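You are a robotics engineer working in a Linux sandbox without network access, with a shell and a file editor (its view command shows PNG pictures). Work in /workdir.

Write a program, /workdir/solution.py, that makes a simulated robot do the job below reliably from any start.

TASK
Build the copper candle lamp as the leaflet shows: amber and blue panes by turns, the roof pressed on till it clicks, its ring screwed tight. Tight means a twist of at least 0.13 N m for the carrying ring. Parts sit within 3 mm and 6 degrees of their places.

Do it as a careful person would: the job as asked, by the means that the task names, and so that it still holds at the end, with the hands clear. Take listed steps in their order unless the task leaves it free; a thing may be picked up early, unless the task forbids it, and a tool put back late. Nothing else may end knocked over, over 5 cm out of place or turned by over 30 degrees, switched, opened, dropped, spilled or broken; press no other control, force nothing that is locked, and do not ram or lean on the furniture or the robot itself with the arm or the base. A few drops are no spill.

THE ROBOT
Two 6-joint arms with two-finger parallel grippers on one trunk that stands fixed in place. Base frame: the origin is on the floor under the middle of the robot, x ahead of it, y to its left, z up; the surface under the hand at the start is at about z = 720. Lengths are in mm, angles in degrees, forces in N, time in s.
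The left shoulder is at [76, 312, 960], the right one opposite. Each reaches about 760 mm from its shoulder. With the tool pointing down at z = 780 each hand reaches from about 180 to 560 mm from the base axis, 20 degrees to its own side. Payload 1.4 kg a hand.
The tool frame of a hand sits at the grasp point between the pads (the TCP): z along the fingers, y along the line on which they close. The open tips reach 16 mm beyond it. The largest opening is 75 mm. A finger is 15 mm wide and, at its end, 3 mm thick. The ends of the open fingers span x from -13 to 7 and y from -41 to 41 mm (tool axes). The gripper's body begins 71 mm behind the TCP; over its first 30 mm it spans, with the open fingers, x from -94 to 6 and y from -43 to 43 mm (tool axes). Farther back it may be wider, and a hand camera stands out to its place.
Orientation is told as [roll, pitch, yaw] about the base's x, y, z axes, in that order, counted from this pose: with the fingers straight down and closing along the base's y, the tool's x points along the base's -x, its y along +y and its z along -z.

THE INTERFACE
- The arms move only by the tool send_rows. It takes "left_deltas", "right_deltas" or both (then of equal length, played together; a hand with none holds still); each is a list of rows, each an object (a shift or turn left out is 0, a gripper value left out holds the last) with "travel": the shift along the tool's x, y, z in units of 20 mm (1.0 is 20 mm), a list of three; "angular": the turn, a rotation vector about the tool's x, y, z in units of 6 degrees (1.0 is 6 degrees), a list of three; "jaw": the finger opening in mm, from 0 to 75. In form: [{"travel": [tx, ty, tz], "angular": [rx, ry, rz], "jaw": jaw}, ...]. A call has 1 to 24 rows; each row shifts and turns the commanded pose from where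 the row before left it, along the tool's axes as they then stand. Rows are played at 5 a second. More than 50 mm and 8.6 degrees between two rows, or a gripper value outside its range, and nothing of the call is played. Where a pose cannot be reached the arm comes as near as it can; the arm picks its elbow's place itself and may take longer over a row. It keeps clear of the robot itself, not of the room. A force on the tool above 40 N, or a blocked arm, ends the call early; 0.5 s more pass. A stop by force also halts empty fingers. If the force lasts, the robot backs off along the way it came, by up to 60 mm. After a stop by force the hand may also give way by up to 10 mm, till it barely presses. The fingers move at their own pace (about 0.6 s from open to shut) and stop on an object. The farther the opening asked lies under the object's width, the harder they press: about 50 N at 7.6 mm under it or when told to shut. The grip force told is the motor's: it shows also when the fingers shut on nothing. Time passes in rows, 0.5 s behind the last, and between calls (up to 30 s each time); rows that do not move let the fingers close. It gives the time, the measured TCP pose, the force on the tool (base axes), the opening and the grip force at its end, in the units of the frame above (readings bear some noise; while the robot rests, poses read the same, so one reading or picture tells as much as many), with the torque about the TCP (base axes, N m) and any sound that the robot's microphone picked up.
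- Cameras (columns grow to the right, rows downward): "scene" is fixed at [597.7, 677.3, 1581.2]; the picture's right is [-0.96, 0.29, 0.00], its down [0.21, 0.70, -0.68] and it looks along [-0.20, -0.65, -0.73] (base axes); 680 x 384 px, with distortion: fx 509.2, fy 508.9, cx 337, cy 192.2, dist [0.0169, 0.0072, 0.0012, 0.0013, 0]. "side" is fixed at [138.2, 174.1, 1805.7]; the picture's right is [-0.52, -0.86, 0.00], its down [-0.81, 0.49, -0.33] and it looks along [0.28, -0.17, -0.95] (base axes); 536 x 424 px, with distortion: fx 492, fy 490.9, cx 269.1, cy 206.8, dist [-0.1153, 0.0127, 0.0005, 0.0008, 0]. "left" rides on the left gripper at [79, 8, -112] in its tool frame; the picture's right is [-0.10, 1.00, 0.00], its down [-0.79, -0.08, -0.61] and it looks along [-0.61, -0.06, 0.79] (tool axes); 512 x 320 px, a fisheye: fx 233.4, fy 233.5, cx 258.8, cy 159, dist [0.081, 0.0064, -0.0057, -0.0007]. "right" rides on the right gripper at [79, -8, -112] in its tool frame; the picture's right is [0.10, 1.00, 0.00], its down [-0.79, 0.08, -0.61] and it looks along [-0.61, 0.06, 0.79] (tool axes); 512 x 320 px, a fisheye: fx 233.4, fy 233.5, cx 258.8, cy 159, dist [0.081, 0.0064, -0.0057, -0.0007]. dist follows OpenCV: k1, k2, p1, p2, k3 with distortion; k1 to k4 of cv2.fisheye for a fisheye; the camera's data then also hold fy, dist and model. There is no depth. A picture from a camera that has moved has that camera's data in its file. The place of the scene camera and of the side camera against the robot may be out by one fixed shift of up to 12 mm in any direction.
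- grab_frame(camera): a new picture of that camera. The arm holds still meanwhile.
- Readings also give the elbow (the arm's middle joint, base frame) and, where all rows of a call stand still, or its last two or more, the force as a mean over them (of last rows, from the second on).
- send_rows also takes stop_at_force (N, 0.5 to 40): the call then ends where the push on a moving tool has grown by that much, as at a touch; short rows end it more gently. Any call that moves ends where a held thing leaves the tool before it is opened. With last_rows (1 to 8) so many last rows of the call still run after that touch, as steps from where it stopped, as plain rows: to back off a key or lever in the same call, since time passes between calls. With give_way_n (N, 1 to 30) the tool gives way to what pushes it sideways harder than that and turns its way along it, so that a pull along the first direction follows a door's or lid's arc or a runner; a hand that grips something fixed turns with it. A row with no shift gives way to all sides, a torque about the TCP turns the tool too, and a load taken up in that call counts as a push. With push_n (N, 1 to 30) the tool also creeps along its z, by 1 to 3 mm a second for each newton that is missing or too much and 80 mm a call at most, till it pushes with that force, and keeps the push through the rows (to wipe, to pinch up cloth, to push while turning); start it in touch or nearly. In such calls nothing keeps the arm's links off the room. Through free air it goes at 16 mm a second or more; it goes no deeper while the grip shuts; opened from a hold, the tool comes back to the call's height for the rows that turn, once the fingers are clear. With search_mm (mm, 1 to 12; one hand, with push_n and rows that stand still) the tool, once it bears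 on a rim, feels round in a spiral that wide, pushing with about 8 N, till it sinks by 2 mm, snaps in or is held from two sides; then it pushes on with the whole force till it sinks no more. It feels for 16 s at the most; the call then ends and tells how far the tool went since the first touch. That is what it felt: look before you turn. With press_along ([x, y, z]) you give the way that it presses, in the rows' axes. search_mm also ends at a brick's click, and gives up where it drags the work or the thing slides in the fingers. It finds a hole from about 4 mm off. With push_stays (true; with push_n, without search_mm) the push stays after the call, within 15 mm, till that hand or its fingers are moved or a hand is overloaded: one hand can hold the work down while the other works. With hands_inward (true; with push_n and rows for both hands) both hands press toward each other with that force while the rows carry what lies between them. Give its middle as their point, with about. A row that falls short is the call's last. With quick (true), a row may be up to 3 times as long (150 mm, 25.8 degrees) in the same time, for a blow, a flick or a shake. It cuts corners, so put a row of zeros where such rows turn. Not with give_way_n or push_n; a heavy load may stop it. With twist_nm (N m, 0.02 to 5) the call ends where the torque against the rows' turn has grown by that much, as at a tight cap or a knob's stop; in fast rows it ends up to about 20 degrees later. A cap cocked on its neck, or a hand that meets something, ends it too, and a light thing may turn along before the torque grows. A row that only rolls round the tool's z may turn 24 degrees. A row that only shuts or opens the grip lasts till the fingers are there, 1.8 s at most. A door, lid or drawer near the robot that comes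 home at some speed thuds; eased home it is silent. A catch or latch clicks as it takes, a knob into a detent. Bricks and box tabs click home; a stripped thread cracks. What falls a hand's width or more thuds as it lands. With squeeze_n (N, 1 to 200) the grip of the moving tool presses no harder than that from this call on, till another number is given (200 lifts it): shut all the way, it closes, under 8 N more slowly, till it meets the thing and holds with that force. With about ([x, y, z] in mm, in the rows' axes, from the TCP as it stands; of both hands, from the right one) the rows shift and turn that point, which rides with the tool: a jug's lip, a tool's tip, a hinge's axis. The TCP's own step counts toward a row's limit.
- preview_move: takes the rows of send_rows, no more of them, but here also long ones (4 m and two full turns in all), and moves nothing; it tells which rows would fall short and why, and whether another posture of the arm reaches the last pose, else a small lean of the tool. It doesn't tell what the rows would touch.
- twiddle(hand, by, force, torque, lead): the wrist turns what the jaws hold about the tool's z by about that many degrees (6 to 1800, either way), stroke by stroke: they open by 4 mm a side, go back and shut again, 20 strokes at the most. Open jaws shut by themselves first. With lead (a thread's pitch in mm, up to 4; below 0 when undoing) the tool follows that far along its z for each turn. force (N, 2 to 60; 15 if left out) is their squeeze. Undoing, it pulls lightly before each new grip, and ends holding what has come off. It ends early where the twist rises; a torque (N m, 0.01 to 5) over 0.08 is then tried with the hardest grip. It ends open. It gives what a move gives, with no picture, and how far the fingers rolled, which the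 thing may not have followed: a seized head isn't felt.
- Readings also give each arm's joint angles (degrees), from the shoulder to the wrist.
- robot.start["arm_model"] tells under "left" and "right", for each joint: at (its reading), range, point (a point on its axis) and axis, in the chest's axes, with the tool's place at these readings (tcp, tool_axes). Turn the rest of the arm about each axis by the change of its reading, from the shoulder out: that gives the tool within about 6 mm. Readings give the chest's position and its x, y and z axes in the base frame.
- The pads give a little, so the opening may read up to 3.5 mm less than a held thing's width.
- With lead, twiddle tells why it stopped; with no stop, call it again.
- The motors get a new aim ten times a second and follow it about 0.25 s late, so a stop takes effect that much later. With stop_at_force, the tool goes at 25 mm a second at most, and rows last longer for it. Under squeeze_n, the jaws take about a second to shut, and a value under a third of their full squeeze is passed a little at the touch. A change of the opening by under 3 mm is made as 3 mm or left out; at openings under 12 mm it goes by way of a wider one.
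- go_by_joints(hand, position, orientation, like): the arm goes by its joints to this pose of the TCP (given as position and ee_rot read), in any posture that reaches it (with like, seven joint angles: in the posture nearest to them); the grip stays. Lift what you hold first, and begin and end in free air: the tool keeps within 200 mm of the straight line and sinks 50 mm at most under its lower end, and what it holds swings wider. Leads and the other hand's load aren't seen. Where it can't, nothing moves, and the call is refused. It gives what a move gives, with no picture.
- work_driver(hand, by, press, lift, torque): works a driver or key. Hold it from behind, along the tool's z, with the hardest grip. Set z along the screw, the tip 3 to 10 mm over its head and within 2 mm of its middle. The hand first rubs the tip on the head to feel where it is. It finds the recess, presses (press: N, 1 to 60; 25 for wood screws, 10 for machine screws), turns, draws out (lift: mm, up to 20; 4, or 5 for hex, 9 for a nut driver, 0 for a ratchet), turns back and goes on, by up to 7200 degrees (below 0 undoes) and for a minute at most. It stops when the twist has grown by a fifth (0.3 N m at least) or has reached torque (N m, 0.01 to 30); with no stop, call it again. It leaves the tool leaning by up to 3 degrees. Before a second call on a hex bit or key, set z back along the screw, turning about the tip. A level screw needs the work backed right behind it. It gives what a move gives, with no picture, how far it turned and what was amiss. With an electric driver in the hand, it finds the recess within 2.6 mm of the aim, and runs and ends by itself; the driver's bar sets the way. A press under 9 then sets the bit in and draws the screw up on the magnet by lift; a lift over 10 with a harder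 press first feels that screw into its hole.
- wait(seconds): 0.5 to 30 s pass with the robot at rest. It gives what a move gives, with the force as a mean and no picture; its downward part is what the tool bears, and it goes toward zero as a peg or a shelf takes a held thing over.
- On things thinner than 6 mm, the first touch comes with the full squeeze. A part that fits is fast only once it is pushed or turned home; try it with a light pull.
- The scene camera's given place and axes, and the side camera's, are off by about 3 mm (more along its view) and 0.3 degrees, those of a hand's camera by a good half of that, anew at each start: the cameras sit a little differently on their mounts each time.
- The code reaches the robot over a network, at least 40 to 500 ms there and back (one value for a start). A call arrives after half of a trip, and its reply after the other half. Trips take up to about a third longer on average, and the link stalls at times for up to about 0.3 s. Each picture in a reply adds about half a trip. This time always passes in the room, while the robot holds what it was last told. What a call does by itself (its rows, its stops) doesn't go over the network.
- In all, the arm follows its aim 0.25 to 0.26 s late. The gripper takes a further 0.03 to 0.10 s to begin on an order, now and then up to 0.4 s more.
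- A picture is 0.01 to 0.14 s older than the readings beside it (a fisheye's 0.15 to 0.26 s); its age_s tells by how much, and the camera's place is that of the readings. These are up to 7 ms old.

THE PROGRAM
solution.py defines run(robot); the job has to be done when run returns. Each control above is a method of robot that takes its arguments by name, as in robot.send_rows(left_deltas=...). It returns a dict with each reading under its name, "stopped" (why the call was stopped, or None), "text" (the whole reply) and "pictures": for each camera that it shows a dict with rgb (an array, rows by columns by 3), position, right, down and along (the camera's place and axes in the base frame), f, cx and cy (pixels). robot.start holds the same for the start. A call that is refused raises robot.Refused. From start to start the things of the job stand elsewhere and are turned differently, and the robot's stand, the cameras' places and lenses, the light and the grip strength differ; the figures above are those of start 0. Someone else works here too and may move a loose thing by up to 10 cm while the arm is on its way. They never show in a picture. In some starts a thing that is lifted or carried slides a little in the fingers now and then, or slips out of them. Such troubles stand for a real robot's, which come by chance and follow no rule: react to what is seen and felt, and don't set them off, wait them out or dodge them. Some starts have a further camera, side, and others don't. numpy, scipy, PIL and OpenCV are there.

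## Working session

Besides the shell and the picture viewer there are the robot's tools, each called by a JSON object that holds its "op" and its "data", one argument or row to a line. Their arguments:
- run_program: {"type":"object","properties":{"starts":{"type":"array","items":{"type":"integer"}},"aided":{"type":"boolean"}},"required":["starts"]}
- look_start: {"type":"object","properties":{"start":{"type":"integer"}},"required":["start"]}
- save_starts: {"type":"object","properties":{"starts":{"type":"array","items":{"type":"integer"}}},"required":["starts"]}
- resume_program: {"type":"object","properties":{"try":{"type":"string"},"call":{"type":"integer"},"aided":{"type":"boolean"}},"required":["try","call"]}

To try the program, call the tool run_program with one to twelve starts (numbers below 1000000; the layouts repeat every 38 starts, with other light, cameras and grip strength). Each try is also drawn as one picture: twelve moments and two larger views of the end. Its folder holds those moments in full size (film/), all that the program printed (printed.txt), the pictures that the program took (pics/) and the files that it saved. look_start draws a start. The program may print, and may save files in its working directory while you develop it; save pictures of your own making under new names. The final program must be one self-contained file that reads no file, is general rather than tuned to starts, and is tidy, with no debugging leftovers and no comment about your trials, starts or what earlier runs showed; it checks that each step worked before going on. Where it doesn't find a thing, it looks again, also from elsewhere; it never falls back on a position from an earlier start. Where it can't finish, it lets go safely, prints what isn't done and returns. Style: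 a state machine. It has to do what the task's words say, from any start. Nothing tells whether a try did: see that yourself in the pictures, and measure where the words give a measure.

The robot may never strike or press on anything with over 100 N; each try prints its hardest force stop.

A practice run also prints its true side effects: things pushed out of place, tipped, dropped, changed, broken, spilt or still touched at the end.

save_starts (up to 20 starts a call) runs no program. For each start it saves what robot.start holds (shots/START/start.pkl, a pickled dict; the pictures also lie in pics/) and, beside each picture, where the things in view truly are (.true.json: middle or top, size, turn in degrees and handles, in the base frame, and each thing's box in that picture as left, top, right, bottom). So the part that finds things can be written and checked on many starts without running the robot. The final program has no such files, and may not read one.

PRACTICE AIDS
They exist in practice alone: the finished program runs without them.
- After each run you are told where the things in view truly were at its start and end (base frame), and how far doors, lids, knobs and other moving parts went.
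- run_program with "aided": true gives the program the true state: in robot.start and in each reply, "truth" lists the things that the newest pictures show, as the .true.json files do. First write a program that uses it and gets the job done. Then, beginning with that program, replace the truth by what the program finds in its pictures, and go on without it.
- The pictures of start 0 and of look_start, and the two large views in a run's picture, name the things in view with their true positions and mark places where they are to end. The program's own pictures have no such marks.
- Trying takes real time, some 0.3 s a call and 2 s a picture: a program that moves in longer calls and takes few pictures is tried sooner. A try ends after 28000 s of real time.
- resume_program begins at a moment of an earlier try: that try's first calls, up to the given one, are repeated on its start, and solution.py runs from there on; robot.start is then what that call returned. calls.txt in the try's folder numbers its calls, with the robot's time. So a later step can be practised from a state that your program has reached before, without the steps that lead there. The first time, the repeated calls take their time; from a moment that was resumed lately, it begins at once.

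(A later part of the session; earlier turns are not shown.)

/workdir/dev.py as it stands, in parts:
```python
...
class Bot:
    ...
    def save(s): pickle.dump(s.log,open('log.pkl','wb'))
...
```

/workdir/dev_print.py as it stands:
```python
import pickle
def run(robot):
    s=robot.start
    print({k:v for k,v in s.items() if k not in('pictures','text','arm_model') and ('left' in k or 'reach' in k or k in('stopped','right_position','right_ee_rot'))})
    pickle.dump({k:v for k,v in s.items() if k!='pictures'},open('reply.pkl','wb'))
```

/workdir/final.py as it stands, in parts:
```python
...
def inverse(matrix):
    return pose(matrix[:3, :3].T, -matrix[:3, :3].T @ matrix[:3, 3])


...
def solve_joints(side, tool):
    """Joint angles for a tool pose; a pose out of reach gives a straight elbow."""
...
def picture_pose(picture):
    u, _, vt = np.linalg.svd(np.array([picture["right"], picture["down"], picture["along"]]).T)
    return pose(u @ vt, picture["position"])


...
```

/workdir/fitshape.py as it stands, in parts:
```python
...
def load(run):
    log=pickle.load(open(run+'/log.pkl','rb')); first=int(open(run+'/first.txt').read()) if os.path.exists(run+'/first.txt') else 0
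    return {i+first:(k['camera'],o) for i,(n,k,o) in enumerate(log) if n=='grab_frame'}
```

```bash
cd /workdir && grep -n "stopped on its way" -B40 -A25 solution.py | sed -n 1,140p
```

```text
941-            if key not in verdicts:
942-                steps = self.stretch(a, b, 10, 4)
943-                verdicts[key] = all(free(joints) for joints in steps[::4] + steps)
944-            return verdicts[key]
945-
946-        def corners(joints):
947-            tool = forward(self.side, joints)
948-            inward = unit((SHOULDER[self.side] - tool[:3, 3]) * [1, 1, 0])
949-            moves = [up * UP + back * inward + aside * np.cross(UP, inward) for up in (30, 70, 120, 180, 240)
950-                     for back in (0, 40, 90, 150) for aside in (0, -70, 70)]
951-            found = [solve_joints(self.side, shift(*move) @ tool) for move in moves]
952-            return [joints] + [each for each in found if joint_margin(each) > 1.5]
953-
954-        def length(way):
955-            return sum(np.linalg.norm((b - a) * [1, 1, 1, 0.5, 0.5, 0.3]) + 3 * np.any(a != b) for a, b in zip(way, way[1:]))
956-
957-        if passable(start, end):
958-            return [start, end]
959-        ways = sorted(([start, a, b, end] for a in corners(start) for b in corners(end)), key=length)
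960-        neutral = np.array([-25.0 * np.sign(SHOULDER[self.side][1]), 0, 85, 70, 0, 0])
961-        ways = ways[:600] + [[start, a, neutral, b, end] for _, a, b, _ in ways[:600]]
962-        for way in ways:
963-            legs = list(zip(way, way[1:]))
964-            if all(passable(a, b) for a, b in legs[:1] + legs[:0:-1]):
965-                return way
966-        return None
967-
968-    def travel(self, *goals, exactly=True):
969-        """Goes to the first of some poses to which there is a free way.
970-
971-        Unless it has to get there exactly, it may stay where the robot holds it back from its other arm or its body.
972-        """
973-        free_space = self.gauge(load=self.held)
974-        way = next(filter(None, (self.route(goal, free_space, wanted) for wanted in (22, 10) for goal in goals)), None)
975-        if way is None:
976-            raise Trouble(f"the {self.side} arm finds no free way")
977-        step, angle = (22, 6) if self.held else (32, 7.5)
978-        path = [joints for a, b in zip(way, way[1:]) for joints in self.stretch(a, b, step, angle)]
979-        self.resume()
980-        if self.follow(path + path[-1:]) and (exactly or self.job.reply["stopped"]):
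981:            raise Trouble(f"the {self.side} arm was stopped on its way")
982-
983-    @property
984-    def parking(self):
985-        """Where the hand is out of the other's way, as far out as the room allows."""
986-        at = np.array([290, 370 if self.side == "left" else max(self.job.room.right + 80, -350), 1030])
987-        return tool_pose(at, bearing(at - SHOULDER[self.side]), 10)
988-
989-    @property
990-    def parked(self):
991-        return gap(self.pose, self.parking)[0] < 25
992-
993-    def park(self):
994-        if not self.parked:
995-            self.travel(self.parking)
996-
997-    def press(self, force, rows=2, **options):
998-        """Pushes straight down; with search_mm it feels round for the way in."""
999-        self.send([{}] * rows, push_n=force, press_along=list(-self.pose[2, :3]), **options)
1000-        self.resume()
1001-
1002-    def lift_off(self, height=25):
1003-        """Rises from what the hand has pressed on; only in free air does it show where the arm is aimed."""
1004-        self.glide(shift(z=height) @ self.aim, rest=1)
1005-        self.resume()
1006-
```

```bash
cd /workdir && ls runs/060_start155/film; cp dev_print.py solution.py; python - <<'E'
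from PIL import Image
import glob
fs=sorted(glob.glob('runs/060_start155/film/*'))
print(fs)
a=[Image.open(f'runs/060_start155/pics/{n}_left.png') for n in ('044','048','057')]
im=Image.new('RGB',(1536,320))
for i,x in enumerate(a): im.paste(x,(512*i,0))
im.save('tmp/v155.png')
E
```

```text
00_0s.png
01_35s.png
02_60s.png
03_96s.png
04_151s.png
05_214s.png
06_266s.png
07_369s.png
08_508s.png
09_663s.png
10_736s.png
11_822s.png
['runs/060_start155/film/00_0s.png', 'runs/060_start155/film/01_35s.png', 'runs/060_start155/film/02_60s.png', 'runs/060_start155/film/03_96s.png', 'runs/060_start155/film/04_151s.png', 'runs/060_start155/film/05_214s.png', 'runs/060_start155/film/06_266s.png', 'runs/060_start155/film/07_369s.png', 'runs/060_start155/film/08_508s.png', 'runs/060_start155/film/09_663s.png', 'runs/060_start155/film/10_736s.png', 'runs/060_start155/film/11_822s.png']
```

{"op": "resume_program", "data": {
  "try": "060_start155",
  "call": 39
}}

```text
start 155: the program ran to its end; ended at 63 s after 0 calls; force stops 1, the hardest at 40 N; side effects: none; picture: runs/061_start155/film.png
truly, at the start (base frame, mm): copper frame middle [487.0, -27.0, 780.0], turned 95.0 degrees; candle holder middle [360.0, 5.0, 743.0], turned 163.0 degrees; short candle middle [313.0, 132.0, 750.0], turned -118.0 degrees; amber pane middle [433.0, 306.0, 777.0], turned -124.0 degrees; blue pane middle [384.0, 235.0, 777.0], turned -124.0 degrees; amber pane middle [426.0, 207.0, 777.0], turned -124.0 degrees; blue pane middle [474.0, 278.0, 777.0], turned -124.0 degrees; amber pane middle [516.0, 249.0, 777.0], turned -124.0 degrees; blue pane middle [467.0, 178.0, 777.0], turned -124.0 degrees; copper roof middle [564.0, -236.0, 765.0], turned -97.0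 degrees; carrying ring middle [388.0, -171.0, 728.0], turned 51.0 degrees; pane rack middle [450.0, 242.0, 732.0], turned -124.0 degrees; cedar rail middle [495.0, 490.0, 801.0], turned -90.0 degrees; button peg middle [390.0, 490.0, 748.0], turned 180.0 degrees; button peg middle [440.0, 490.0, 748.0], turned 180.0 degrees; cedar rail middle [555.0, 490.0, 801.0], turned -90.0 degrees
truly, at the end (base frame, mm): copper frame middle [487.0, -27.0, 780.0], turned 95.0 degrees; candle holder middle [360.0, 5.0, 743.0], turned 163.0 degrees; short candle middle [313.0, 132.0, 750.0], turned -118.0 degrees; amber pane middle [433.0, 306.0, 777.0], turned -124.0 degrees; blue pane middle [384.0, 235.0, 777.0], turned -124.0 degrees; amber pane middle [426.0, 207.0, 777.0], turned -124.0 degrees; blue pane middle [474.0, 278.0, 777.0], turned -124.0 degrees; amber pane middle [516.0, 249.0, 777.0], turned -124.0 degrees; blue pane middle [467.0, 178.0, 777.0], turned -124.0 degrees; copper roof middle [564.0, -236.0, 765.0], turned -97.0 degrees; carrying ring middle [388.0, -171.0, 728.0], turned 51.0 degrees; candle lamp leaflet middle [677.0, 87.0, 853.0], turned -91.0 degrees; pane rack middle [450.0, 242.0, 732.0], turned -124.0 degrees
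{'stopped': 'stopped in row 6 (left hand): the force on the tool passed its limit at 40 N (the readings are from after the stop); the commanded pose is now the measured one', 'left_position': [530.5, -5.3, 907.4], 'left_ee_rot': [7.8, -27.5, -93.5], 'left_force': [4.6, -3.0, 0.4], 'left_ft_torque': [0.03, -0.06, 0.05], 'left_opening': 75.0, 'left_grasp_force': 0.1, 'left_joint angles': [30.7, 61.4, 0.0, 29.2, 68.8, 69.8, -57.3], 'left_elbow': [277.0, 172.0, 1085.9], 'right_position': [282.4, -233.3, 1029.6], 'right_ee_rot': [1.7, -8.0, 15.0], "left joints allow a turn about the tool's z of": [60.0, -10.0], 'stopped in row 6 (left hand)': 'the force on the tool passed its limit at 40 N (the readings are from after the stop); the commanded pose is now the measured one'}
```

```bash
cd /workdir && cp final.py solution.py; python - <<'E'
import pickle
r=pickle.load(open('runs/061_start155/reply.pkl','rb')) if __import__('os').path.exists('runs/061_start155/reply.pkl') else None
print(r['text'] if r else None)
from PIL import Image
import glob
print(glob.glob('runs/061_start155/**',recursive=True))
E
```

```text
clock: 63.1
left_position: [530.5, -5.3, 907.4]
left_ee_rot: [7.8, -27.5, -93.5]
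left_force: [4.6, -3.0, 0.4]
left_ft_torque: [0.03, -0.06, 0.05]
left_opening: 75.0
left_grasp_force: 0.1
left_joint angles: [30.7, 61.4, 0.0, 29.2, 68.8, 69.8, -57.3]
left_elbow: [277.0, 172.0, 1085.9]
right_position: [282.4, -233.3, 1029.6]
right_ee_rot: [1.7, -8.0, 15.0]
right_force: [0.1, -0.1, 0.0]
right_ft_torque: [-0.01, -0.02, -0.03]
right_opening: 75.0
right_grasp_force: 0.1
right_joint angles: [15.4, -5.4, 0.0, 97.5, 79.9, 88.4, 0.4]
right_elbow: [55.0, -301.0, 1223.0]
left joints allow a turn about the tool's z of: [60.0, -10.0]
chest position: [0.0, -0.0, 960.1]
chest axes: [[1.0, 0.0, 0.0], [0.0, 1.0, 0.0], [0.0, 0.0, 1.0]]
stops so far: 1, the hardest at 40 N
stopped in row 6 (left hand): the force on the tool passed its limit at 40 N (the readings are from after the stop); the commanded pose is now the measured one
['runs/061_start155/', 'runs/061_start155/film', 'runs/061_start155/film/07_40s.png', 'runs/061_start155/film/10_60s.png', 'runs/061_start155/film/02_13s.png', 'runs/061_start155/film/06_35s.png', 'runs/061_start155/film/01_6s.png', 'runs/061_start155/film/05_29s.png', 'runs/061_start155/film/11_63s.png', 'runs/061_start155/film/00_0s.png', 'runs/061_start155/film/09_54s.png', 'runs/061_start155/film/08_46s.png', 'runs/061_start155/film/04_24s.png', 'runs/061_start155/film/03_18s.png', 'runs/061_start155/calls.txt', 'runs/061_start155/solution.py', 'runs/061_start155/printed.txt', 'runs/061_start155/reply.pkl', 'runs/061_start155/film.png']
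```

View /workdir/runs/061_start155/film.png

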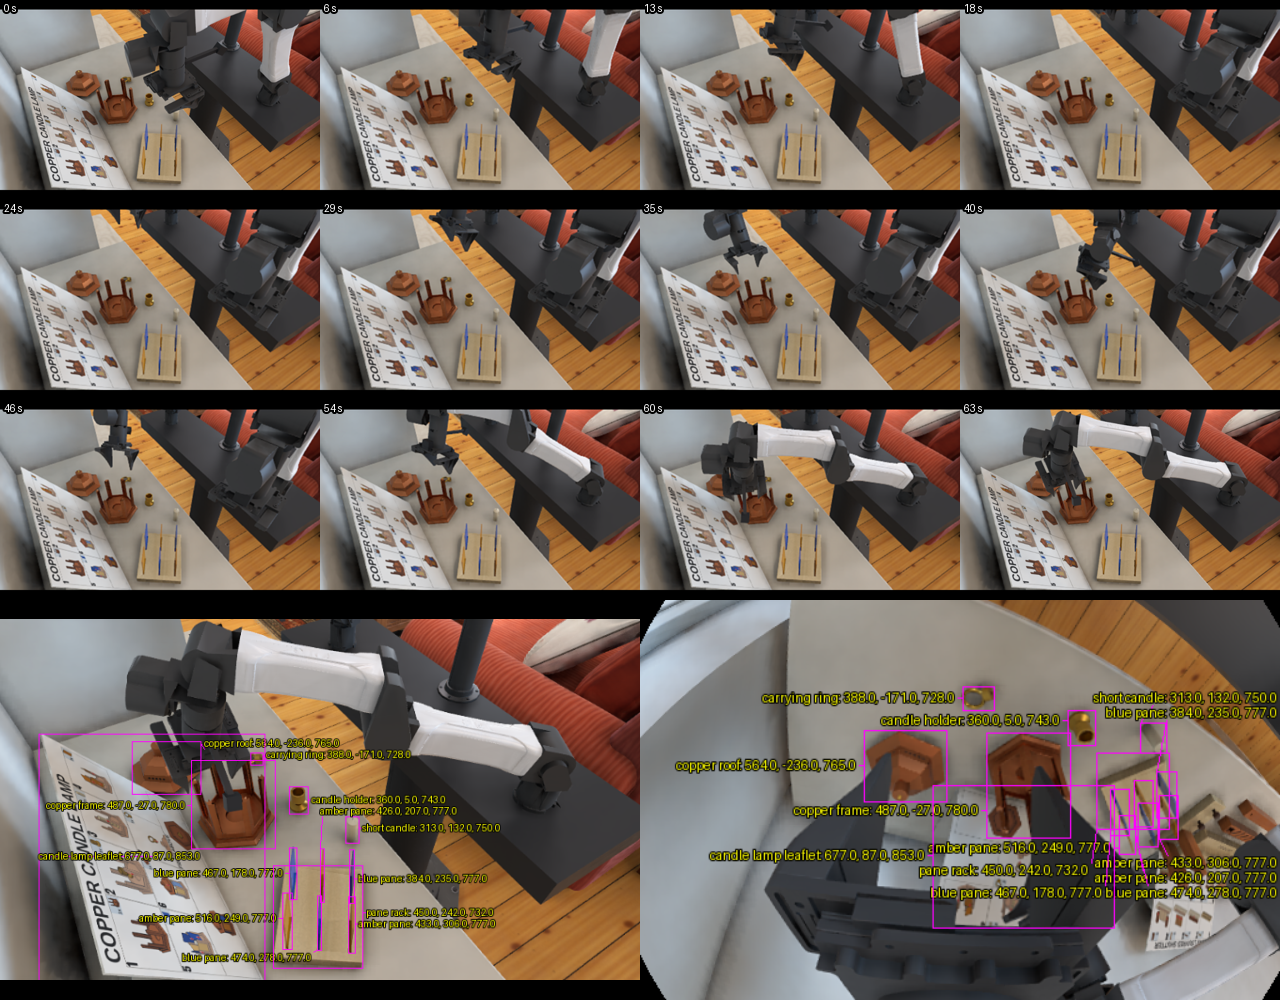

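View /workdir/tmp/v155.png

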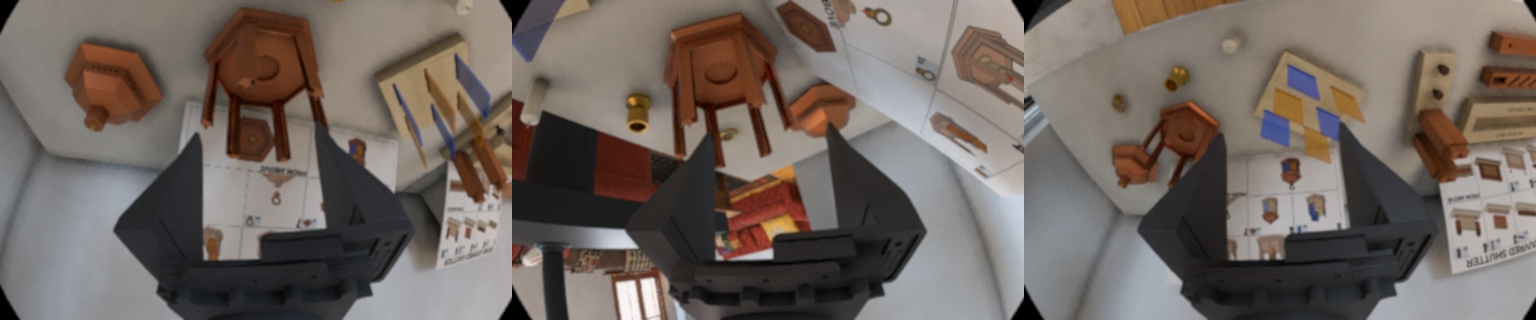

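View /workdir/runs/061_start155/film/11_63s.png

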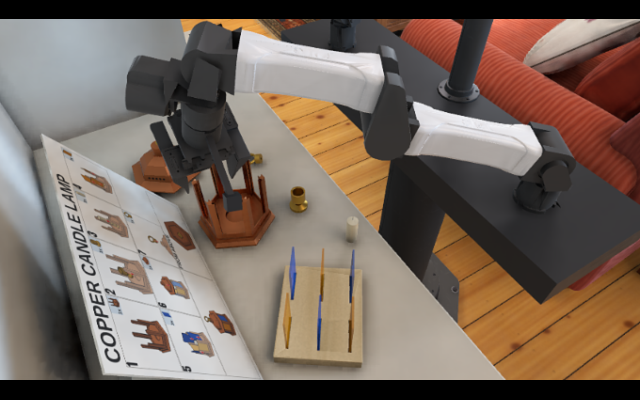

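```bash
cd /workdir && sed -n 1,215p solution.py
```

```text
"""Builds the copper candle lamp: frame, holder, candle, panes, roof, carrying ring.

The parts are found and measured by fitting their outlines to the hand cameras' pictures.
Every look at the frame also refines the arms' calibration.  Lengths are in mm, angles in
degrees; poses are 4 x 4 matrices in the base frame unless their name says otherwise.
"""
import collections
import copy
import itertools
import re

import cv2
import numpy as np
from scipy.spatial.distance import cdist
from scipy.spatial.transform import Rotation

TABLE = 720.0
UP = np.array([0.0, 0.0, 1.0])


class Trouble(Exception):
    """A step did not go as it should."""


class Lost(Trouble):
    """A thing is not where it was thought to be."""

    def __init__(self, name):
        super().__init__(f"the {name} is not where it was")
        self.name = name


class Awkward(Trouble):
    """A part has to be set down and taken anew."""


# ---------------------------------------------------------------- geometry

def pose(rotation=None, at=(0, 0, 0)):
    matrix = np.eye(4)
    if rotation is not None:
        matrix[:3, :3] = rotation
    matrix[:3, 3] = at
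    return matrix


def shift(x=0.0, y=0.0, z=0.0):
    return pose(at=(x, y, z))


def turn(x=0.0, y=0.0, z=0.0):
    return pose(cv2.Rodrigues(np.radians([float(x), float(y), float(z)]))[0])


def inverse(matrix):
    return pose(matrix[:3, :3].T, -matrix[:3, :3].T @ matrix[:3, 3])


def apply(matrix, points):
    return np.asarray(points, float) @ matrix[:3, :3].T + matrix[:3, 3]


def turn_vector(matrix):
    return Rotation.from_matrix(matrix[:3, :3]).as_rotvec(degrees=True)


def turn_about(point, vector):
    return shift(*point) @ turn(*vector) @ shift(*-np.asarray(point, float))


def gap(a, b):
    """Distance and angle between two poses."""
    cosine = (np.sum(a[:3, :3] * b[:3, :3]) - 1) / 2
    return np.linalg.norm(a[:3, 3] - b[:3, 3]), np.degrees(np.arccos(np.clip(cosine, -1, 1)))


def between(a, b, share):
    rotation = a @ turn(*turn_vector(inverse(a) @ b) * share)
    return pose(rotation[:3, :3], a[:3, 3] + share * (b[:3, 3] - a[:3, 3]))


def bearing(vector):
    return np.degrees(np.arctan2(vector[1], vector[0]))


def tilt(matrix):
    return np.degrees(np.arccos(np.clip(matrix[2, 2], -1, 1)))


def wrap(angle, period=360.0):
    return (angle + period / 2) % period - period / 2


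def unit(vector):
    return vector / (np.linalg.norm(vector, axis=-1, keepdims=True) + 1e-9)


def ramp(value, zero, one):
    return np.clip((value - zero) / (one - zero), 0, 1)


def tool_pose(at, yaw, lean):
    """Fingers down, then leant so that they point toward the bearing yaw."""
    return shift(*at) @ turn(z=yaw) @ turn(y=180 - lean)


# ---------------------------------------------------------------- arm kinematics

SHOULDER = {"left": np.array([60.0, 300.0, 960.0]), "right": np.array([60.0, -300.0, 960.0])}
SHOULDER_OFFSET, UPPER_ARM, FOREARM, FOREARM_BEND, WRIST_LINK = 20.0, 264.0, 252.25, 13.76, 74.0
WRIST_IN_TOOL = np.array([-44.0, 0.0, -166.3])
HEADING_PLAY = 0.13
JOINT_LOW = np.array([-148.0, -88.0, 24.0, -88.0, -88.0, -118.0])
JOINT_HIGH = np.array([148.0, 118.0, 175.0, 88.0, 88.0, 118.0])


def arm_chain(side, joints):
    """Shoulder, elbow and both wrist points, and the tool's pose."""
    heading, upper, elbow, pitch, sideways, roll = np.radians(joints)
    out = np.array([np.cos(heading), np.sin(heading), 0.0])
    across = np.array([-out[1], out[0], 0.0])
    slope = upper + elbow + pitch
    angles = np.array([np.pi / 2, upper, upper + elbow - np.radians(FOREARM_BEND), slope])
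    ways = np.outer(np.sin(angles), out) + np.outer(np.cos(angles), UP)
    lengths = np.array([[SHOULDER_OFFSET], [UPPER_ARM], [FOREARM], [WRIST_LINK]])
    points = SHOULDER[side] + np.cumsum(lengths * ways, axis=0)
    z = np.cos(sideways) * ways[3] + np.sin(sideways) * across
    x0 = np.cos(slope) * out - np.sin(slope) * UP
    y0 = np.cos(sideways) * across - np.sin(sideways) * ways[3]
    axes = np.array([np.cos(roll) * x0 + np.sin(roll) * y0, np.cos(roll) * y0 - np.sin(roll) * x0, z]).T
    return points, pose(axes, points[3] - axes @ WRIST_IN_TOOL)


def forward(side, joints):
    return arm_chain(side, joints)[1]


def solve_joints(side, tool):
    """Joint angles for a tool pose; a pose out of reach gives a straight elbow."""
    wrist = apply(tool, WRIST_IN_TOOL) - SHOULDER[side]
    heading = np.arctan2(wrist[1], wrist[0])
    out = np.array([np.cos(heading), np.sin(heading), 0.0])
    across = np.array([-out[1], out[0], 0.0])
    x, z = tool[:3, 0], tool[:3, 2]
    slope = np.arctan2(z @ out, z[2]) % (2 * np.pi)
    sideways = np.arcsin(np.clip(z @ across, -1, 1))
    far = wrist @ out - SHOULDER_OFFSET - WRIST_LINK * np.sin(slope)
    high = wrist[2] - WRIST_LINK * np.cos(slope)
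    span = np.hypot(far, high)
    cosine = (UPPER_ARM ** 2 + span ** 2 - FOREARM ** 2) / (2 * UPPER_ARM * span)
    upper = np.arctan2(far, high) - np.arccos(np.clip(cosine, -1, 1))
    fore = np.arctan2(far - UPPER_ARM * np.sin(upper), high - UPPER_ARM * np.cos(upper))
    elbow = fore - upper + np.radians(FOREARM_BEND)
    x0 = np.cos(slope) * out - np.sin(slope) * UP
    y0 = np.cos(sideways) * across - np.sin(sideways) * (np.sin(slope) * out + np.cos(slope) * UP)
    return np.degrees([heading, upper, elbow, slope - upper - elbow, sideways, np.arctan2(x @ y0, x @ x0)])


def joint_margin(joints):
    return min((joints - JOINT_LOW).min(), (JOINT_HIGH - joints).min())


def sag(joints):
    """How far the wrist joints yield under the hand's own weight."""
    slope, sideways = np.radians([joints[1:4].sum(), joints[4]])
    return np.array([0, 0, 0, 1.1 * np.sin(slope), -1.0 * np.sin(sideways), 0])


def read_pose(reply, side):
    axes = Rotation.from_euler("xyz", reply[side + "_ee_rot"], degrees=True).as_matrix()
    return pose(axes @ np.diag([-1.0, 1.0, -1.0]), reply[side + "_position"])


def picture_pose(picture):
    u, _, vt = np.linalg.svd(np.array([picture["right"], picture["down"], picture["along"]]).T)
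    return pose(u @ vt, picture["position"])


class Calibration:
    """Kalman filter over each arm's joint offsets and camera mount, and the frame's place."""

    ARM_SPREAD = [0.5, 0.7, 0.7, 2.8, 0.7, 2.6, 0.2, 0.2, 0.2, 1.2, 1.2, 1.5]
    ARM_NOISE = [0.2, 0.2, 0.2, 0.9, 0.9, 0.9]
    FIRST = {"left": 0, "right": 12}
    PLACE = slice(24, 27)

    def __init__(self, start):
        self.state, self.known = np.zeros(27), set()
        self.covariance = np.diag(np.square(self.ARM_SPREAD * 2 + [100.0] * 3))
        self.given_mount = {side: inverse(read_pose(start, side)) @ picture_pose(start["pictures"][side])
                            for side in SHOULDER}

    def errors(self, side, state=None):
        return (self.state if state is None else state)[self.FIRST[side]:][:12]

    def tool(self, side, joints, state=None):
        return forward(side, joints + self.errors(side, state)[:6] + sag(joints))

    def joints_for(self, side, tool):
        joints = solve_joints(side, tool) - self.errors(side)[:6]
        return joints - sag(joints)

    def mount(self, side, state=None):
        errors = self.errors(side, state)
        return shift(*errors[9:]) @ self.given_mount[side] @ turn(*errors[6:9])

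    def frame(self, state=None):
        x, y, yaw = (self.state if state is None else state)[self.PLACE]
        return shift(x, y, TABLE) @ turn(z=yaw)

    def loosen_frame(self, spread, new_pose=None):
        self.covariance[self.PLACE, self.PLACE] += np.eye(3) * spread ** 2
        if new_pose is not None:
            self.state[self.PLACE] = new_pose[0, 3], new_pose[1, 3], bearing(new_pose[:3, 0])
```

```bash
cd /workdir && sed -n 830,940p solution.py
```

```text
    def other(self):
        return self.job.arms["left" if self.side == "right" else "right"]

    def joints_for(self, tool):
        return self.job.calibration.joints_for(self.side, tool)

    def margin(self, *tools):
        return min(joint_margin(self.joints_for(tool)) for tool in tools)

    def spheres(self, joints, opening, load=None):
        """Centres and radii of spheres that cover the arm, its hand and the load."""
        links, tool = arm_chain(self.side, joints + self.job.calibration.errors(self.side)[:6] + sag(joints))
        links = np.vstack([np.linspace(links[0], links[1], 5)[2:], np.linspace(links[1], links[2], 8)[1:], links[3:]])
        centres, radii = hand_spheres(tool, opening, load)
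        return np.vstack([links, centres]), np.r_[np.full(len(links), 34.0), radii]

    def gauge(self, opening=None, load=None, ignore=(), alone=False):
        """A function that gives the free space to the bounds, the things and the robot at given joint angles.

        Alone, the other arm is parked.
        The robot keeps its wrists well apart and its hands off its body, so these count with more room.
        """
        opening = self.reading("opening") if opening is None else opening
        distances, guard, other = self.job.room.gauge(ignore), solids_gauge([(np.eye(4), BODY_GUARD)]), self.other
        centres, radii = other.spheres(other.joints_for(other.parking) if alone else other.joints, OPEN, other.held)
        keep = (radii > 0) | (np.arange(len(radii)) % 5 == 0)
        centres, radii = centres[keep], radii[keep]
        hand, hand_sizes = hand_spheres(np.eye(4), opening)

        def free_space(joints):
            points, sizes = self.spheres(joints, opening, load)
            to_arm = cdist(points, centres) - radii - sizes[:, None] - 15
            to_wrists = to_arm - WRIST_GUARD * (radii > 30) - WRIST_GUARD * (sizes > 30)[:, None]
            to_body = guard(apply(forward(self.side, joints), hand)) - hand_sizes
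            return np.r_[(distances(points) - sizes).min(1), min(to_arm.min(), max(min(to_wrists.min(), to_body.min()), 0))]
        return free_space

    def shuns(self, tool):
        """How near a pose is to that of a mishap, from 0 to 1."""
        return max((ramp(sum(gap(tool, mishap)), 45, 15) for mishap in self.mishaps), default=0)

    # -- moving

    def resume(self):
        """Lets the next move count from where the arm is instead of where it was aimed."""
        self.aim_joints, self.lead = self.joints, self.play

    def follow(self, path, **options):
        """Plays a list of joint angles, one row each; returns why it stopped, if it did."""
        for first in range(0, len(path), 24):
            motors = [self.aim_joints + np.eye(6)[0] * self.lead]
            for joints in path[first:first + 24]:
                if abs(joints[0] - self.aim_joints[0]) > 0.01:
                    self.lead = np.copysign(HEADING_PLAY, joints[0] - self.aim_joints[0])
                self.aim_joints = joints
                motors.append(joints + np.eye(6)[0] * self.lead)
            tools = [forward(self.side, joints) for joints in motors]
            steps = [inverse(a) @ b for a, b in zip(tools, tools[1:])]
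            rows = [{"travel": list(step[:3, 3] / 20), "angular": list(turn_vector(step) / 6)} for step in steps]
            stopped = self.send(rows, [joints[0] for joints in motors], **options)
            if stopped:
                return stopped
        return None

    def send(self, rows, headings=(), **options):
        heading, self.play = self.joints[0], 0.0
        self.job.reply = self.job.robot.send_rows(**{self.side + "_deltas": rows}, **options)
        self.job.sounds.update(re.findall("[a-z]+", self.job.reply.get("heard") or ""))
        stopped = self.job.reply["stopped"] or next((key for key in self.job.reply if "out of reach" in key), None)
        motor = self.joints[0]
        for passed in [] if stopped else [each for each in headings if abs(each - motor) > 0.5]:
            heading = np.clip(heading, passed - HEADING_PLAY, passed + HEADING_PLAY)
        self.play = np.clip(motor - heading, -HEADING_PLAY, HEADING_PLAY)
        if stopped:
            self.resume()
            self.other.resume()
        self.check_hold()
        return stopped

    def glide(self, *goals, speed=60.0, spin=25.0, rest=0, **options):
        """Moves on straight lines from the last aim through the goals."""
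        path, last = [], self.aim
        for goal in goals:
            length, angle = gap(last, goal)
            count = int(np.ceil(max(5 * length / speed, 5 * angle / spin, 1)))
            path += [self.joints_for(between(last, goal, (k + 1) / count)) for k in range(count)]
            last = goal
        if min(joint_margin(joints) for joints in path) < min(0, joint_margin(self.aim_joints)) - 1.5:
            raise Trouble(f"the {self.side} arm can't reach along its line")
        return self.follow(path + path[-1:] * rest, **options)

    def stretch(self, a, b, step, angle):
        """Joint angles from a to b, with the hand's points at most a step apart."""
        ends = [forward(self.side, a + share * (b - a)) for share in np.linspace(0, 1, 7)]
        length, turned = np.max([gap(p, q) for p, q in zip(ends, ends[1:])], axis=0) * 6.3
        count = int(np.ceil(max(length / step, turned / angle, 1)))
        return [a + (b - a) * (k + 1) / count for k in range(count)]

    def route(self, goal, free_space, wanted):
        """Corner points (joint angles) of a free way to the goal: straight, or up and over; None if there is none."""
        start, end = self.joints, self.joints_for(goal)
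        ends = [(forward(self.side, joints), free_space(joints) - 1.5) for joints in (start, end)]
        shunned, verdicts = max(0.3, self.shuns(self.pose), self.shuns(goal)) + 0.1, {}

        def free(joints):
            tool = forward(self.side, joints)
            needed = np.min([room + 0.1 * max(sum(gap(tool, at)) - 15, 0) for at, room in ends], axis=0)
            return np.all(free_space(joints) >= np.minimum(needed, wanted)) and self.shuns(tool) < shunned

        def passable(a, b):
            key = (tuple(a), tuple(b))
```

```bash
cd /workdir && grep -n "^class \|    def " solution.py | sed -n 60,220p | tr '\n' ' ' | sed 's/  */ /g' | fold -w 220; n=$(grep -n "^class Scout" solution.py | cut -d: -f1); sed -n "${n},$((n+210))p" solution.py
```

```text
921: def stretch(self, a, b, step, angle): 928: def route(self, goal, free_space, wanted): 934: def free(joints): 939: def passable(a, b): 946: def corners(joints): 954: def length(way): 968: def travel(self, *goals, exa
ctly=True): 984: def parking(self): 990: def parked(self): 993: def park(self): 997: def press(self, force, rows=2, **options): 1002: def lift_off(self, height=25): 1007: def nudge(self, move, speed=45.0): 1014: def twis
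t(self, axis, angle, step, **options): 1025: def jaws(self, opening, squeeze=200): 1029: def close_on(self, handling): 1033: def hold(self, name, where): 1040: def release(self, by=10): 1045: def check_hold(self): 1056: 
def look(self): 1061: def eye(self): 1065: def viewpoints(self, target, distance, leans=(0, 10, 20, 30, 40), asides=(0,)): 1090:class Scout: 1093: def __init__(self, job): 1097: def others(self, name): 1100: def survey_v
iews(self): 1114: def close_view(target, earlier, arms, distance=220): 1116: def novelty(choice): 1132: def whole_frame(view, near, span): 1139: def learn_from(self, view): 1145: def calibrate(self, views): 1167: def gue
sses(self, name, shape, field, corners, others): 1181: def sightings(views, shape, guess, spread, count): 1186: def candidates(self, views, name, shape, corners): 1199: def find(self, name, views, corners): 1219: def in_
rack(self, name): 1222: def free_slots(self, name): 1227: def table_front(self, views): 1242: def survey(self): 1254: def search(self, name): 1280: def find_wick(self, candle): 1293: def views_round(self, name, arms, dis
tance, count=3): 1300: def mounted(self, name): 1307: def look_over(self, arm, name): 1313: def hiding(self, view, name): 1321: def sight(self, view, name, turned=0, again=False): 1338: def shows_seated(view, pane): 1345
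: def sight_ring(self, view, turned=0): 1352: def ring_on_stud(self, view, guess, turned=0): 1364: def sight_cup(self, view): 1372: def sight_across(view, arm): 1376: def sight_held(self, view, arm, spread=UNMOVED): 1385
: def slid(downs, swings, needed): 1412:class Handling: 1421: def __init__(self, grips, width, squeeze, seats=(), lift=30, hover=30, entry=0.0, dip=0.0): 1501:class Planner: 1504: def __init__(self, job): 1507: def rate_
pick(self, arm, name): 1513: def rate(grip): 1519: def rate_place(self, arm, name): 1525: def rate(grip, seat): 1537: def picks(self, name): 1544: def fitting(self, name, seats): 1548: def placing(arm, grip): 1564: def m
eeting(self, pick, takes): 1585: def pane(self, left): 1595: def part(self, left): 1606: def can_slide(left): 1610: def outlook(self, name): 1616: def drawbacks(self): 1625: def pressing(self): 1632: def stroke(self, snu
g): 1650: def free_spots(self, shape, ignore=()): 1657: def free_place(self, arm, like, further=()): 1665: def moving(self, left): 1682: def frame_spots(self): 1699: def sliding(self, left): 1734:class Worker: 1737: def 
__init__(self, job): 1741: def frame(self): 1746: def check_place(self, arm, name, again=False): 1753: def close_in(self, arm, name, grip, tolerance): 1764: def grasp(self, arm, name, grip): 1780: def pick(self, arm, nam
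e, grip): 1787: def hand_over(self, giver, meeting, grip): 1803: def let_go(self, arm, place, parent=None): 1809: def set_down(self, arm, where): 1814: def put_aside(self, arm): 1824: def inspect(self, arm): 1833: def sl
ide_frame(self, arm, grip, spot): 1845: def back_off(self, arm): 1860: def watch(self, arm, part=True, frame=True, again=True): 1872: def offset(self, arm, place): 1875: def align(self, arm, place, tolerance, **watched):
 1886: def post_observer(arm, target, leans): 1890: def merit(tool): 1899: def carry(self, arm, seats): 1910: def fit_inside(self, arm, seat): 1928: def correct_depth(arm, higher): 1934: def probe_grooves(self, arm, seat
, way): 1943: def fit_pane(self, arm, seat): 1965: def fit_roof(self, arm, seat): 1984: def press_roof(self, arm, grip): 2004: def measure_ring(self, arm): 2017: def fit_ring(self, arm, seat): 2038: def check_ring(self, 
arm, turned=0): 2042: def grip_ring(self, arm, handling, grip): 2055: def turn_ring(self, arm, handling, angle): 2077:class Job: 2080: def __init__(self, robot): 2091: def run(self): 2105: def holding(self): 2108: def su
rvey(self): 2113: def choose(self): 2132: def slide_frame(self): 2137: def move_part(self): 2143: def pick(self): 2147: def hand_over(self): 2151: def put_in(self): 2158: def press_roof(self): 2163: def next_part(self): 
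2168: def note_progress(self): 2173: def screw(self): 2183: def recover(self): 2208: def withdraw(self): 2217: def report(self): class Scout:
    """Finds the things on the table and keeps the room's record of them up to date."""

    def __init__(self, job):
        self.job, self.calibration, self.room, self.things = job, job.calibration, job.room, job.room.things
        self.detours = itertools.cycle(((0, 0, 0), (35, 30, 15), (-15, -35, -20)))

    def others(self, name):
        return [thing for other, thing in self.things.items() if other != name]

    def survey_views(self):
        """Views of the whole table, from other places each time."""
        views, detour = [], (*next(self.detours), 0)
        for arm in self.job.arms.values():
            arm.other.park()
            sign, free_space = np.sign(SHOULDER[arm.side][1]), arm.gauge(load=arm.held)
            for x, y, yaw, lean in np.add(SURVEY_POSES, detour):
                tool = tool_pose((x, y * sign, 1000), yaw * sign, lean)
                if arm.margin(tool) > 0 and free_space(arm.joints_for(tool)).min() > 10:
                    arm.travel(tool, exactly=False)
                    views.append(arm.look())
        return views

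    @staticmethod
    def close_view(target, earlier, arms, distance=220):
        """A view of a point, as unlike the earlier ones as can be; None if no arm gets one."""
        def novelty(choice):
            arm, tool = choice
            return min([gap(tool, view.tool)[1] for view in earlier if view.side == arm.side],
                       default=90 - gap(tool, arm.pose)[1] / 2) - gap(tool, arm.pose)[0] / 50

        for asides, far in itertools.product(((0,), (-0.5, 0.5)), (distance, distance + 60, distance + 130)):
            choices = [(arm, tool) for arm in arms for tool in arm.viewpoints(target, far, asides=asides)]
            if choices:
                choices.sort(key=novelty, reverse=True)
                arm = choices[0][0]
                arm.other.park()
                arm.travel(*[tool for each, tool in choices if each is arm][:4], exactly=False)
                return arm.look()
        return None

    @staticmethod
    def whole_frame(view, near, span):
        """The frame's pose from one view alone, if nearly all of it shows."""
        guesses = propose(colour_field([view], copper), FRAME, FRAME.rests, near[:2] - span, near[:2] + span, 6, 3)
        sightings = [Sighting(view, FRAME, guess, FREE, (10, 7, 5, 3, 2, 2)) for _, guess in guesses]
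        sightings = [each for each in sightings if each.match > 0.6 and each.shown > 0.55 and tilt(each.pose) < 12]
        return max(sightings, key=lambda each: each.match * each.shown, default=None)

    def learn_from(self, view):
        sighting = self.whole_frame(view, self.calibration.frame()[:3, 3], 130)
        if sighting and gap(sighting.pose, self.calibration.frame())[0] > 25 and view.side in self.calibration.known:
            self.calibration.loosen_frame(50, sighting.pose)
        return bool(sighting) and self.calibration.learn(view, sighting)

    def calibrate(self, views):
        """Calibrates both arms on the frame; returns the further views taken for that."""
        first = [self.whole_frame(view, np.array([450.0, 0.0]), 250) for view in views]
        best = max(filter(None, first), key=lambda each: each.match * each.shown, default=None)
        if not best:
            raise Trouble("the frame is nowhere to be seen")
        self.calibration.loosen_frame(50, best.pose)
        for view in sorted(views, key=lambda view: view is not best.view):
            self.learn_from(view)
        close = []
        for arm in reversed(self.job.arms.values()):
            arm.other.park()
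            for _ in range(5):
                view = self.close_view(apply(self.calibration.frame(), FRAME.centre), close, [arm], 270)
                if view:
                    close.append(view)
                    self.learn_from(view)
        if len(self.calibration.known) < 2:
            raise Trouble("an arm could not be calibrated")
        self.room.add("frame", Thing(FRAME, self.calibration.frame()))
        return close

    def guesses(self, name, shape, field, corners, others):
        """Scores, poses and spreads that are worth trying for a thing; the candle stands until it has been handled."""
        rests = shape.rests[:1] if shape is CANDLE and name not in self.things else shape.rests
        distances = solids_gauge([(thing.pose, thing.shape.solids) for thing in others])
        clear = -100 if name == "rack" else min(np.ptp(shape.hull, axis=0)[:2]) / 2 - 4
        found = [(*each, ON_TABLE) for rest in rests
                 for each in propose(field, shape, [rest], *corners, 4, 4, lambda spots: distances(spots + 5 * UP) > clear)]
        if name in RACK_SLOTS:
            found += [(score, self.things["rack"].pose @ shift(z=raised) @ slot, spread) for slot in self.free_slots(name)
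                      for score, raised, spread in ((1.0, 0, IN_RACK), (0.9, RACK_TOP - RACK_FLOOR, ASKEW))]
            found += [(*propose_askew(field, shape, *corners), ASKEW)]
        return found

    @staticmethod
    def sightings(views, shape, guess, spread, count):
        """Fits of a shape in the nearest views that show it, the best first."""
        fits = (Sighting(view, shape, guess, spread) for view in sorted(views, key=lambda view: gap(view.camera, guess)[0]))
        return sorted(itertools.islice((fit for fit in fits if fit.shown > 0.4), count), key=lambda fit: -fit.match * fit.shown)

    def candidates(self, views, name, shape, corners):
        """Scores and sightings of a thing's likely poses, the best first; the candle's faint outline needs a close guess."""
        others = [thing for thing in self.others(name) if thing.parent is not self.things.get(name, False)]
        hiding = [thing for thing in others if name != "rack" and not (name in RACK_SLOTS and thing.shape is RACK)]
        views, found = [view.without(hiding) for view in views], []
        field = colour_field(views, shape.colour, self.room.front if name in RACK_SLOTS else 0)
        for score, guess, spread in self.guesses(name, shape, field, corners, others):
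            if shape is CANDLE:
                guess = next((each.pose for each in self.sightings(views, shape, guess, spread, 7)), guess)
            if sightings := self.sightings(views, racked_shape(shape.colour) if spread is IN_RACK else shape, guess, spread, 4):
                found.append((score * np.mean([each.match for each in sightings]), sightings[0]))
        return sorted(found, key=lambda each: -each[0])

    def find(self, name, views, corners):
        """Finds a thing in the views, adding close ones while in doubt; returns its pose or None."""
        shape = self.things[name].shape if name in self.things else SHAPES[name]
        if name == "rack":
            shape = racked_shape(blue, [slot for pane, slot in RACK_SLOTS.items()
                                        if "blue" in pane and (pane not in self.things or self.in_rack(pane))])
        close, visited = [], []
        while True:
            found = self.candidates(views + close, name, shape, corners)
            score, best = found[0] if found else (0, None)
            rival = max((other for other, each in found if np.linalg.norm(apply(each.pose - best.pose, shape.centre)) > 8
                         or abs(each.pose[:3, 2] @ best.pose[:3, 2]) < 0.9), default=0)
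            if len(visited) == 4 or (score > SURE and best.match > 0.5 and rival < 0.8 * score):
                needed = 0.4 if name not in self.things and rival < 0.7 * score else 0.5
                return best.pose if best and best.match > needed else None
            spots = [apply(each.pose, shape.centre) for other, each in found if other >= 0.6 * score]
            visited.append(min(spots, key=lambda spot: sum(np.linalg.norm(spot - earlier) < 40 for earlier in visited),
                               default=np.r_[corners.mean(0), TABLE]))
            close += filter(None, [self.close_view(visited[-1], close, self.job.arms.values())])

    def in_rack(self, name):
        return self.things[name].parent is self.things["rack"]

    def free_slots(self, name):
        """The rack's slots in which no other pane stands."""
        taken = [thing.place for thing in self.others(name) if thing.parent is self.things["rack"]]
        return [slot for slot in RACK_SLOTS.values() if all(gap(slot, place)[0] > 20 for place in taken)]

    def table_front(self, views):
        """Where the grey table top begins."""
        xs = np.arange(150.0, 480.0, 3.0)
        floor = lattice(xs, np.arange(-220, 300, 8), (TABLE,)).reshape(len(xs), -1, 3)
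        greys = seen = 0
        for view in views:
            view = view.without(self.things.values())
            pixels = view.pixels(apply(inverse(view.camera), floor))
            shown = sample(view.unhidden, pixels, cv2.BORDER_CONSTANT)
            greys = greys + (shown * (hue_saturation_value(sample(view.image, pixels))[1] < 0.2)).sum(1)
            seen = seen + shown.sum(1)
        rise = np.convolve(greys / (seen + 1), np.r_[np.ones(5), -np.ones(5)], "valid")
        nearest = min(thing.centre[0] for thing in self.things.values())
        return min(xs[5 + rise.argmax()], nearest) if rise.max() > 1.2 else nearest

    def survey(self):
        views = self.survey_views()
        views += self.calibrate(views)
        for name in ("roof", "rack", "holder", "ring", "candle"):
            where = self.find(name, views, TABLE_CORNERS)
            if where is None:
                raise Trouble(f"the {name} is nowhere to be seen")
            self.room.add(name, Thing(SHAPES[name], where))
            if name == "rack":
                self.things.update({pane: Thing(SHAPES[pane], slot, self.things[name]) for pane, slot in RACK_SLOTS.items()})
        self.room.front, self.room.top = self.table_front(views), TABLE

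    def search(self, name):
        """Looks for a thing round its last place, then on the whole table."""
        thing = self.things[name]
        if thing.parent is self.things["frame"] and self.mounted(name):
            return
        if self.in_rack(name):
            before = thing.pose
            self.search("rack")
            if gap(before, thing.pose)[0] > 8:
                return
        where = self.find(name, list(self.views_round(name, self.job.arms.values(), 280)), thing.centre[:2] + [[-130], [130]])
        if where is None:
            where = self.find(name, self.survey_views(), TABLE_CORNERS)
        if where is None:
            raise Trouble(f"the {name} is nowhere to be seen")
        if name == "frame":
            where = where @ turn(z=60 * round((bearing(thing.pose[:3, 0]) - bearing(where[:3, 0])) / 60))
        if name in RACK_SLOTS and tilt(where) > 90:
            where = where @ PANE_FLIP
        thing.place, thing.parent = where, None
        for slot in self.free_slots(name) if name in RACK_SLOTS else ():
            if gap(self.things["rack"].pose @ slot, where)[0] < 6 and tilt(where) < 10:
                thing.place, thing.parent = slot, self.things["rack"]
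        if name == "candle" and thing.lying:
            self.find_wick(thing)

    def find_wick(self, candle):
        """Turns the record of a lying candle end for end if the wick's thin line shows at its foot."""
        lines = np.zeros(2)
        for view in self.views_round("candle", self.job.arms.values(), 180, 4):
            self.sight(view, "candle", again=True)
            for k, end in enumerate((STANDING, CANDLE_FLIP)):
                wick = apply(inverse(view.camera) @ candle.pose @ end, np.outer(CANDLE_HEIGHT + np.arange(1.5, 5), UP))
                across = np.outer(np.arange(-4, 4.1, 0.5), unit(np.cross(wick[0], wick[-1])))
                profile = sample(view.image, view.pixels(wick[:, None] + across)).mean((0, 2))
                lines[k] += np.abs(2 * profile[3:-3] - profile[:-6] - profile[6:]).max()
        if lines[1] > lines[0]:
            candle.pose = candle.pose @ CANDLE_FLIP

    def views_round(self, name, arms, distance, count=3):
        """Takes close views of a thing from several sides, one by one."""
        views = []
        while len(views) < count and (view := self.close_view(self.things[name].centre, views, arms, distance)):
            views.append(view)
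            yield view

    def mounted(self, name):
```

```bash
cd /workdir && sed -n 1054,1089p solution.py; sed -n 1884,1909p solution.py; grep -h -i "force on the tool passed" runs/*/log.txt 2>/dev/null | cut -c1-200 | head -20; ls runs/054_start127 runs/051_start107 2>/dev/null | head -30
```

```text
    # -- looking

    def look(self):
        picture = self.job.robot.grab_frame(camera=self.side)["pictures"][self.side]
        return View(self.side, picture, self.job.calibration, self.play)

    @property
    def eye(self):
        """The camera's place in the tool's frame."""
        return self.job.calibration.mount(self.side)[:3, 3]

    def viewpoints(self, target, distance, leans=(0, 10, 20, 30, 40), asides=(0,)):
        """Free poses from which the camera sees a point past the fingertips, in the picture's middle or aside."""
        free_space, line = self.gauge(load=self.held), bearing(target - SHOULDER[self.side])
        tools = [tool_pose(target, line + yaw, lean) @ shift(*-self.eye - distance * unit(np.array([-0.35, aside, 0.937])))
                 for yaw, lean, aside in itertools.product(range(-90, 91, 15), leans, asides)]
        return [tool for tool in tools
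                if self.margin(tool) > 3 and free_space(self.joints_for(tool)).min() > 20 and not self.shuns(tool)]


# ---------------------------------------------------------------- finding the things

SURVEY_POSES = ((250, 200, -15, 0), (330, 140, 15, 15), (340, 170, -40, 15), (280, 30, -70, 5), (370, 40, -10, 20))
TABLE_CORNERS = np.array([(190.0, -490.0), (730.0, 420.0)])
JUST_GRIPPED = (0.5, 0.5, 0.5, 1.5, 2, 1.5)
FROM_OTHER_HAND = (1.5, 1.5, 1.5, 4, 4, 4)
UNMOVED = (0.05,) * 6
SIDEWAYS = (0.05, 0.05, 0.05, 0.05, 1.5, 0.05)
LEVEL = (0.05, 0.05, 0.05, 2, 2, 0.05)
SLIPPED = (0.6, 3, 0.6, 0.8, 0.3, 1)
IN_RACK = (1, 1.5, 3, 4, 4, 1.2)
ASKEW = (1.5, 1.5, 1.5, 3, 3, 3)
ON_STUD = (0.3, 0.3, 6, 1, 1, 2)
SURE = 0.3



    @staticmethod
    def post_observer(arm, target, leans):
        """Sets the other hand where its camera sees a point from the side."""
        observer, across = arm.other, arm.pose[:3, 1]

        def merit(tool):
            sight = target - apply(tool, observer.eye)
            square = abs(unit(sight) @ across) + unit(sight)[2] - abs(unit(sight) @ tool[:3, 1]) / 3
            return square - np.linalg.norm(sight) / 300 + min(observer.margin(tool), 20) / 100

        spots = [tool for distance in (220, 260, 310, 370)
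                 for tool in observer.viewpoints(target, distance, leans, (-0.5, -0.25, 0, 0.25, 0.5))]
        observer.travel(*sorted(spots, key=merit, reverse=True)[:12:2])

    def carry(self, arm, seats):
        """Takes the held part to above the best of its seats; returns that seat."""
        handling, grip = HANDLING[arm.held.shape], inverse(arm.held.place)
        rate = self.planner.rate_place(arm, arm.held_name)
        seat = max(seats, key=lambda seat: rate(grip, seat))
        if rate(grip, seat) <= 0:
            raise Awkward(f"the {arm.held_name} can't be put in as it is held")
        arm.other.park()
        arm.travel(shift(z=handling.hover) @ self.frame.pose @ seat @ grip)
        return seat

runs/051_start107:
calls.txt
film.png
log.txt
printed.txt
snap_choose167.pkl
snap_choose193.pkl
snap_choose221.pkl
snap_choose233.pkl
snap_choose263.pkl
snap_choose292.pkl
snap_choose319.pkl
snap_choose344.pkl
snap_choose371.pkl
snap_choose408.pkl
snap_choose434.pkl
snap_choose480.pkl
snap_choose529.pkl
snap_press_roof463.pkl
snap_put_in177.pkl
snap_put_in205.pkl
snap_put_in246.pkl
snap_put_in275.pkl
snap_put_in304.pkl
snap_put_in329.pkl
snap_put_in356.pkl
snap_put_in385.pkl
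snap_put_in423.pkl
snap_put_in446.pkl
snap_put_in492.pkl
```

```bash
cd /workdir && cat > tmp/elb.py <<'E'
import sys, json, glob, os, numpy as np
sys.path.insert(0,'/workdir')
import final as L
def tools(run):
    out=[]
    for f in sorted(glob.glob(f'runs/{run}/pics/*_left.json')+glob.glob(f'runs/{run}/pics/*_right.json')):
        side='left' if 'left' in os.path.basename(f) else 'right'
        d=json.load(open(f))
        cam=L.picture_pose(d)
        s=1 if side=='left' else -1
        m=L.picture_pose(dict(right=[-0.10*s,1,0],down=[-0.79,-0.08*s,-0.61],along=[-0.61,-0.06*s,0.79],position=[79,8*s,-112]))
        t=cam@L.inverse(m)
        out.append((os.path.basename(f)[:-5],L.solve_joints(side,t),t[:3,3]))
    return out
if __name__=='__main__':
    for run in sys.argv[1:]:
        ts=tools(run)
        print(run,len(ts),[(n,int(j[2])) for n,j,p in ts if j[2]<38])
E
python tmp/elb.py $(ls runs | grep '^060_')
```

```text
060_start135 198 [('032_right', 31)]
060_start147 210 [('037_right', 36)]
060_start148 196 [('089_right', 22), ('091_right', 27), ('093_right', 27)]
060_start149 203 [('050_left', 32)]
060_start150 194 []
060_start151 192 [('038_right', 37)]
060_start152 196 [('051_left', 32)]
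060_start153 206 [('328_left', 36)]
060_start154 207 []
060_start155 200 [('044_left', 33), ('048_left', 28), ('091_left', 35), ('096_left', 31)]
060_start156 199 []
060_start157 190 [('037_right', 37), ('047_left', 35)]
```

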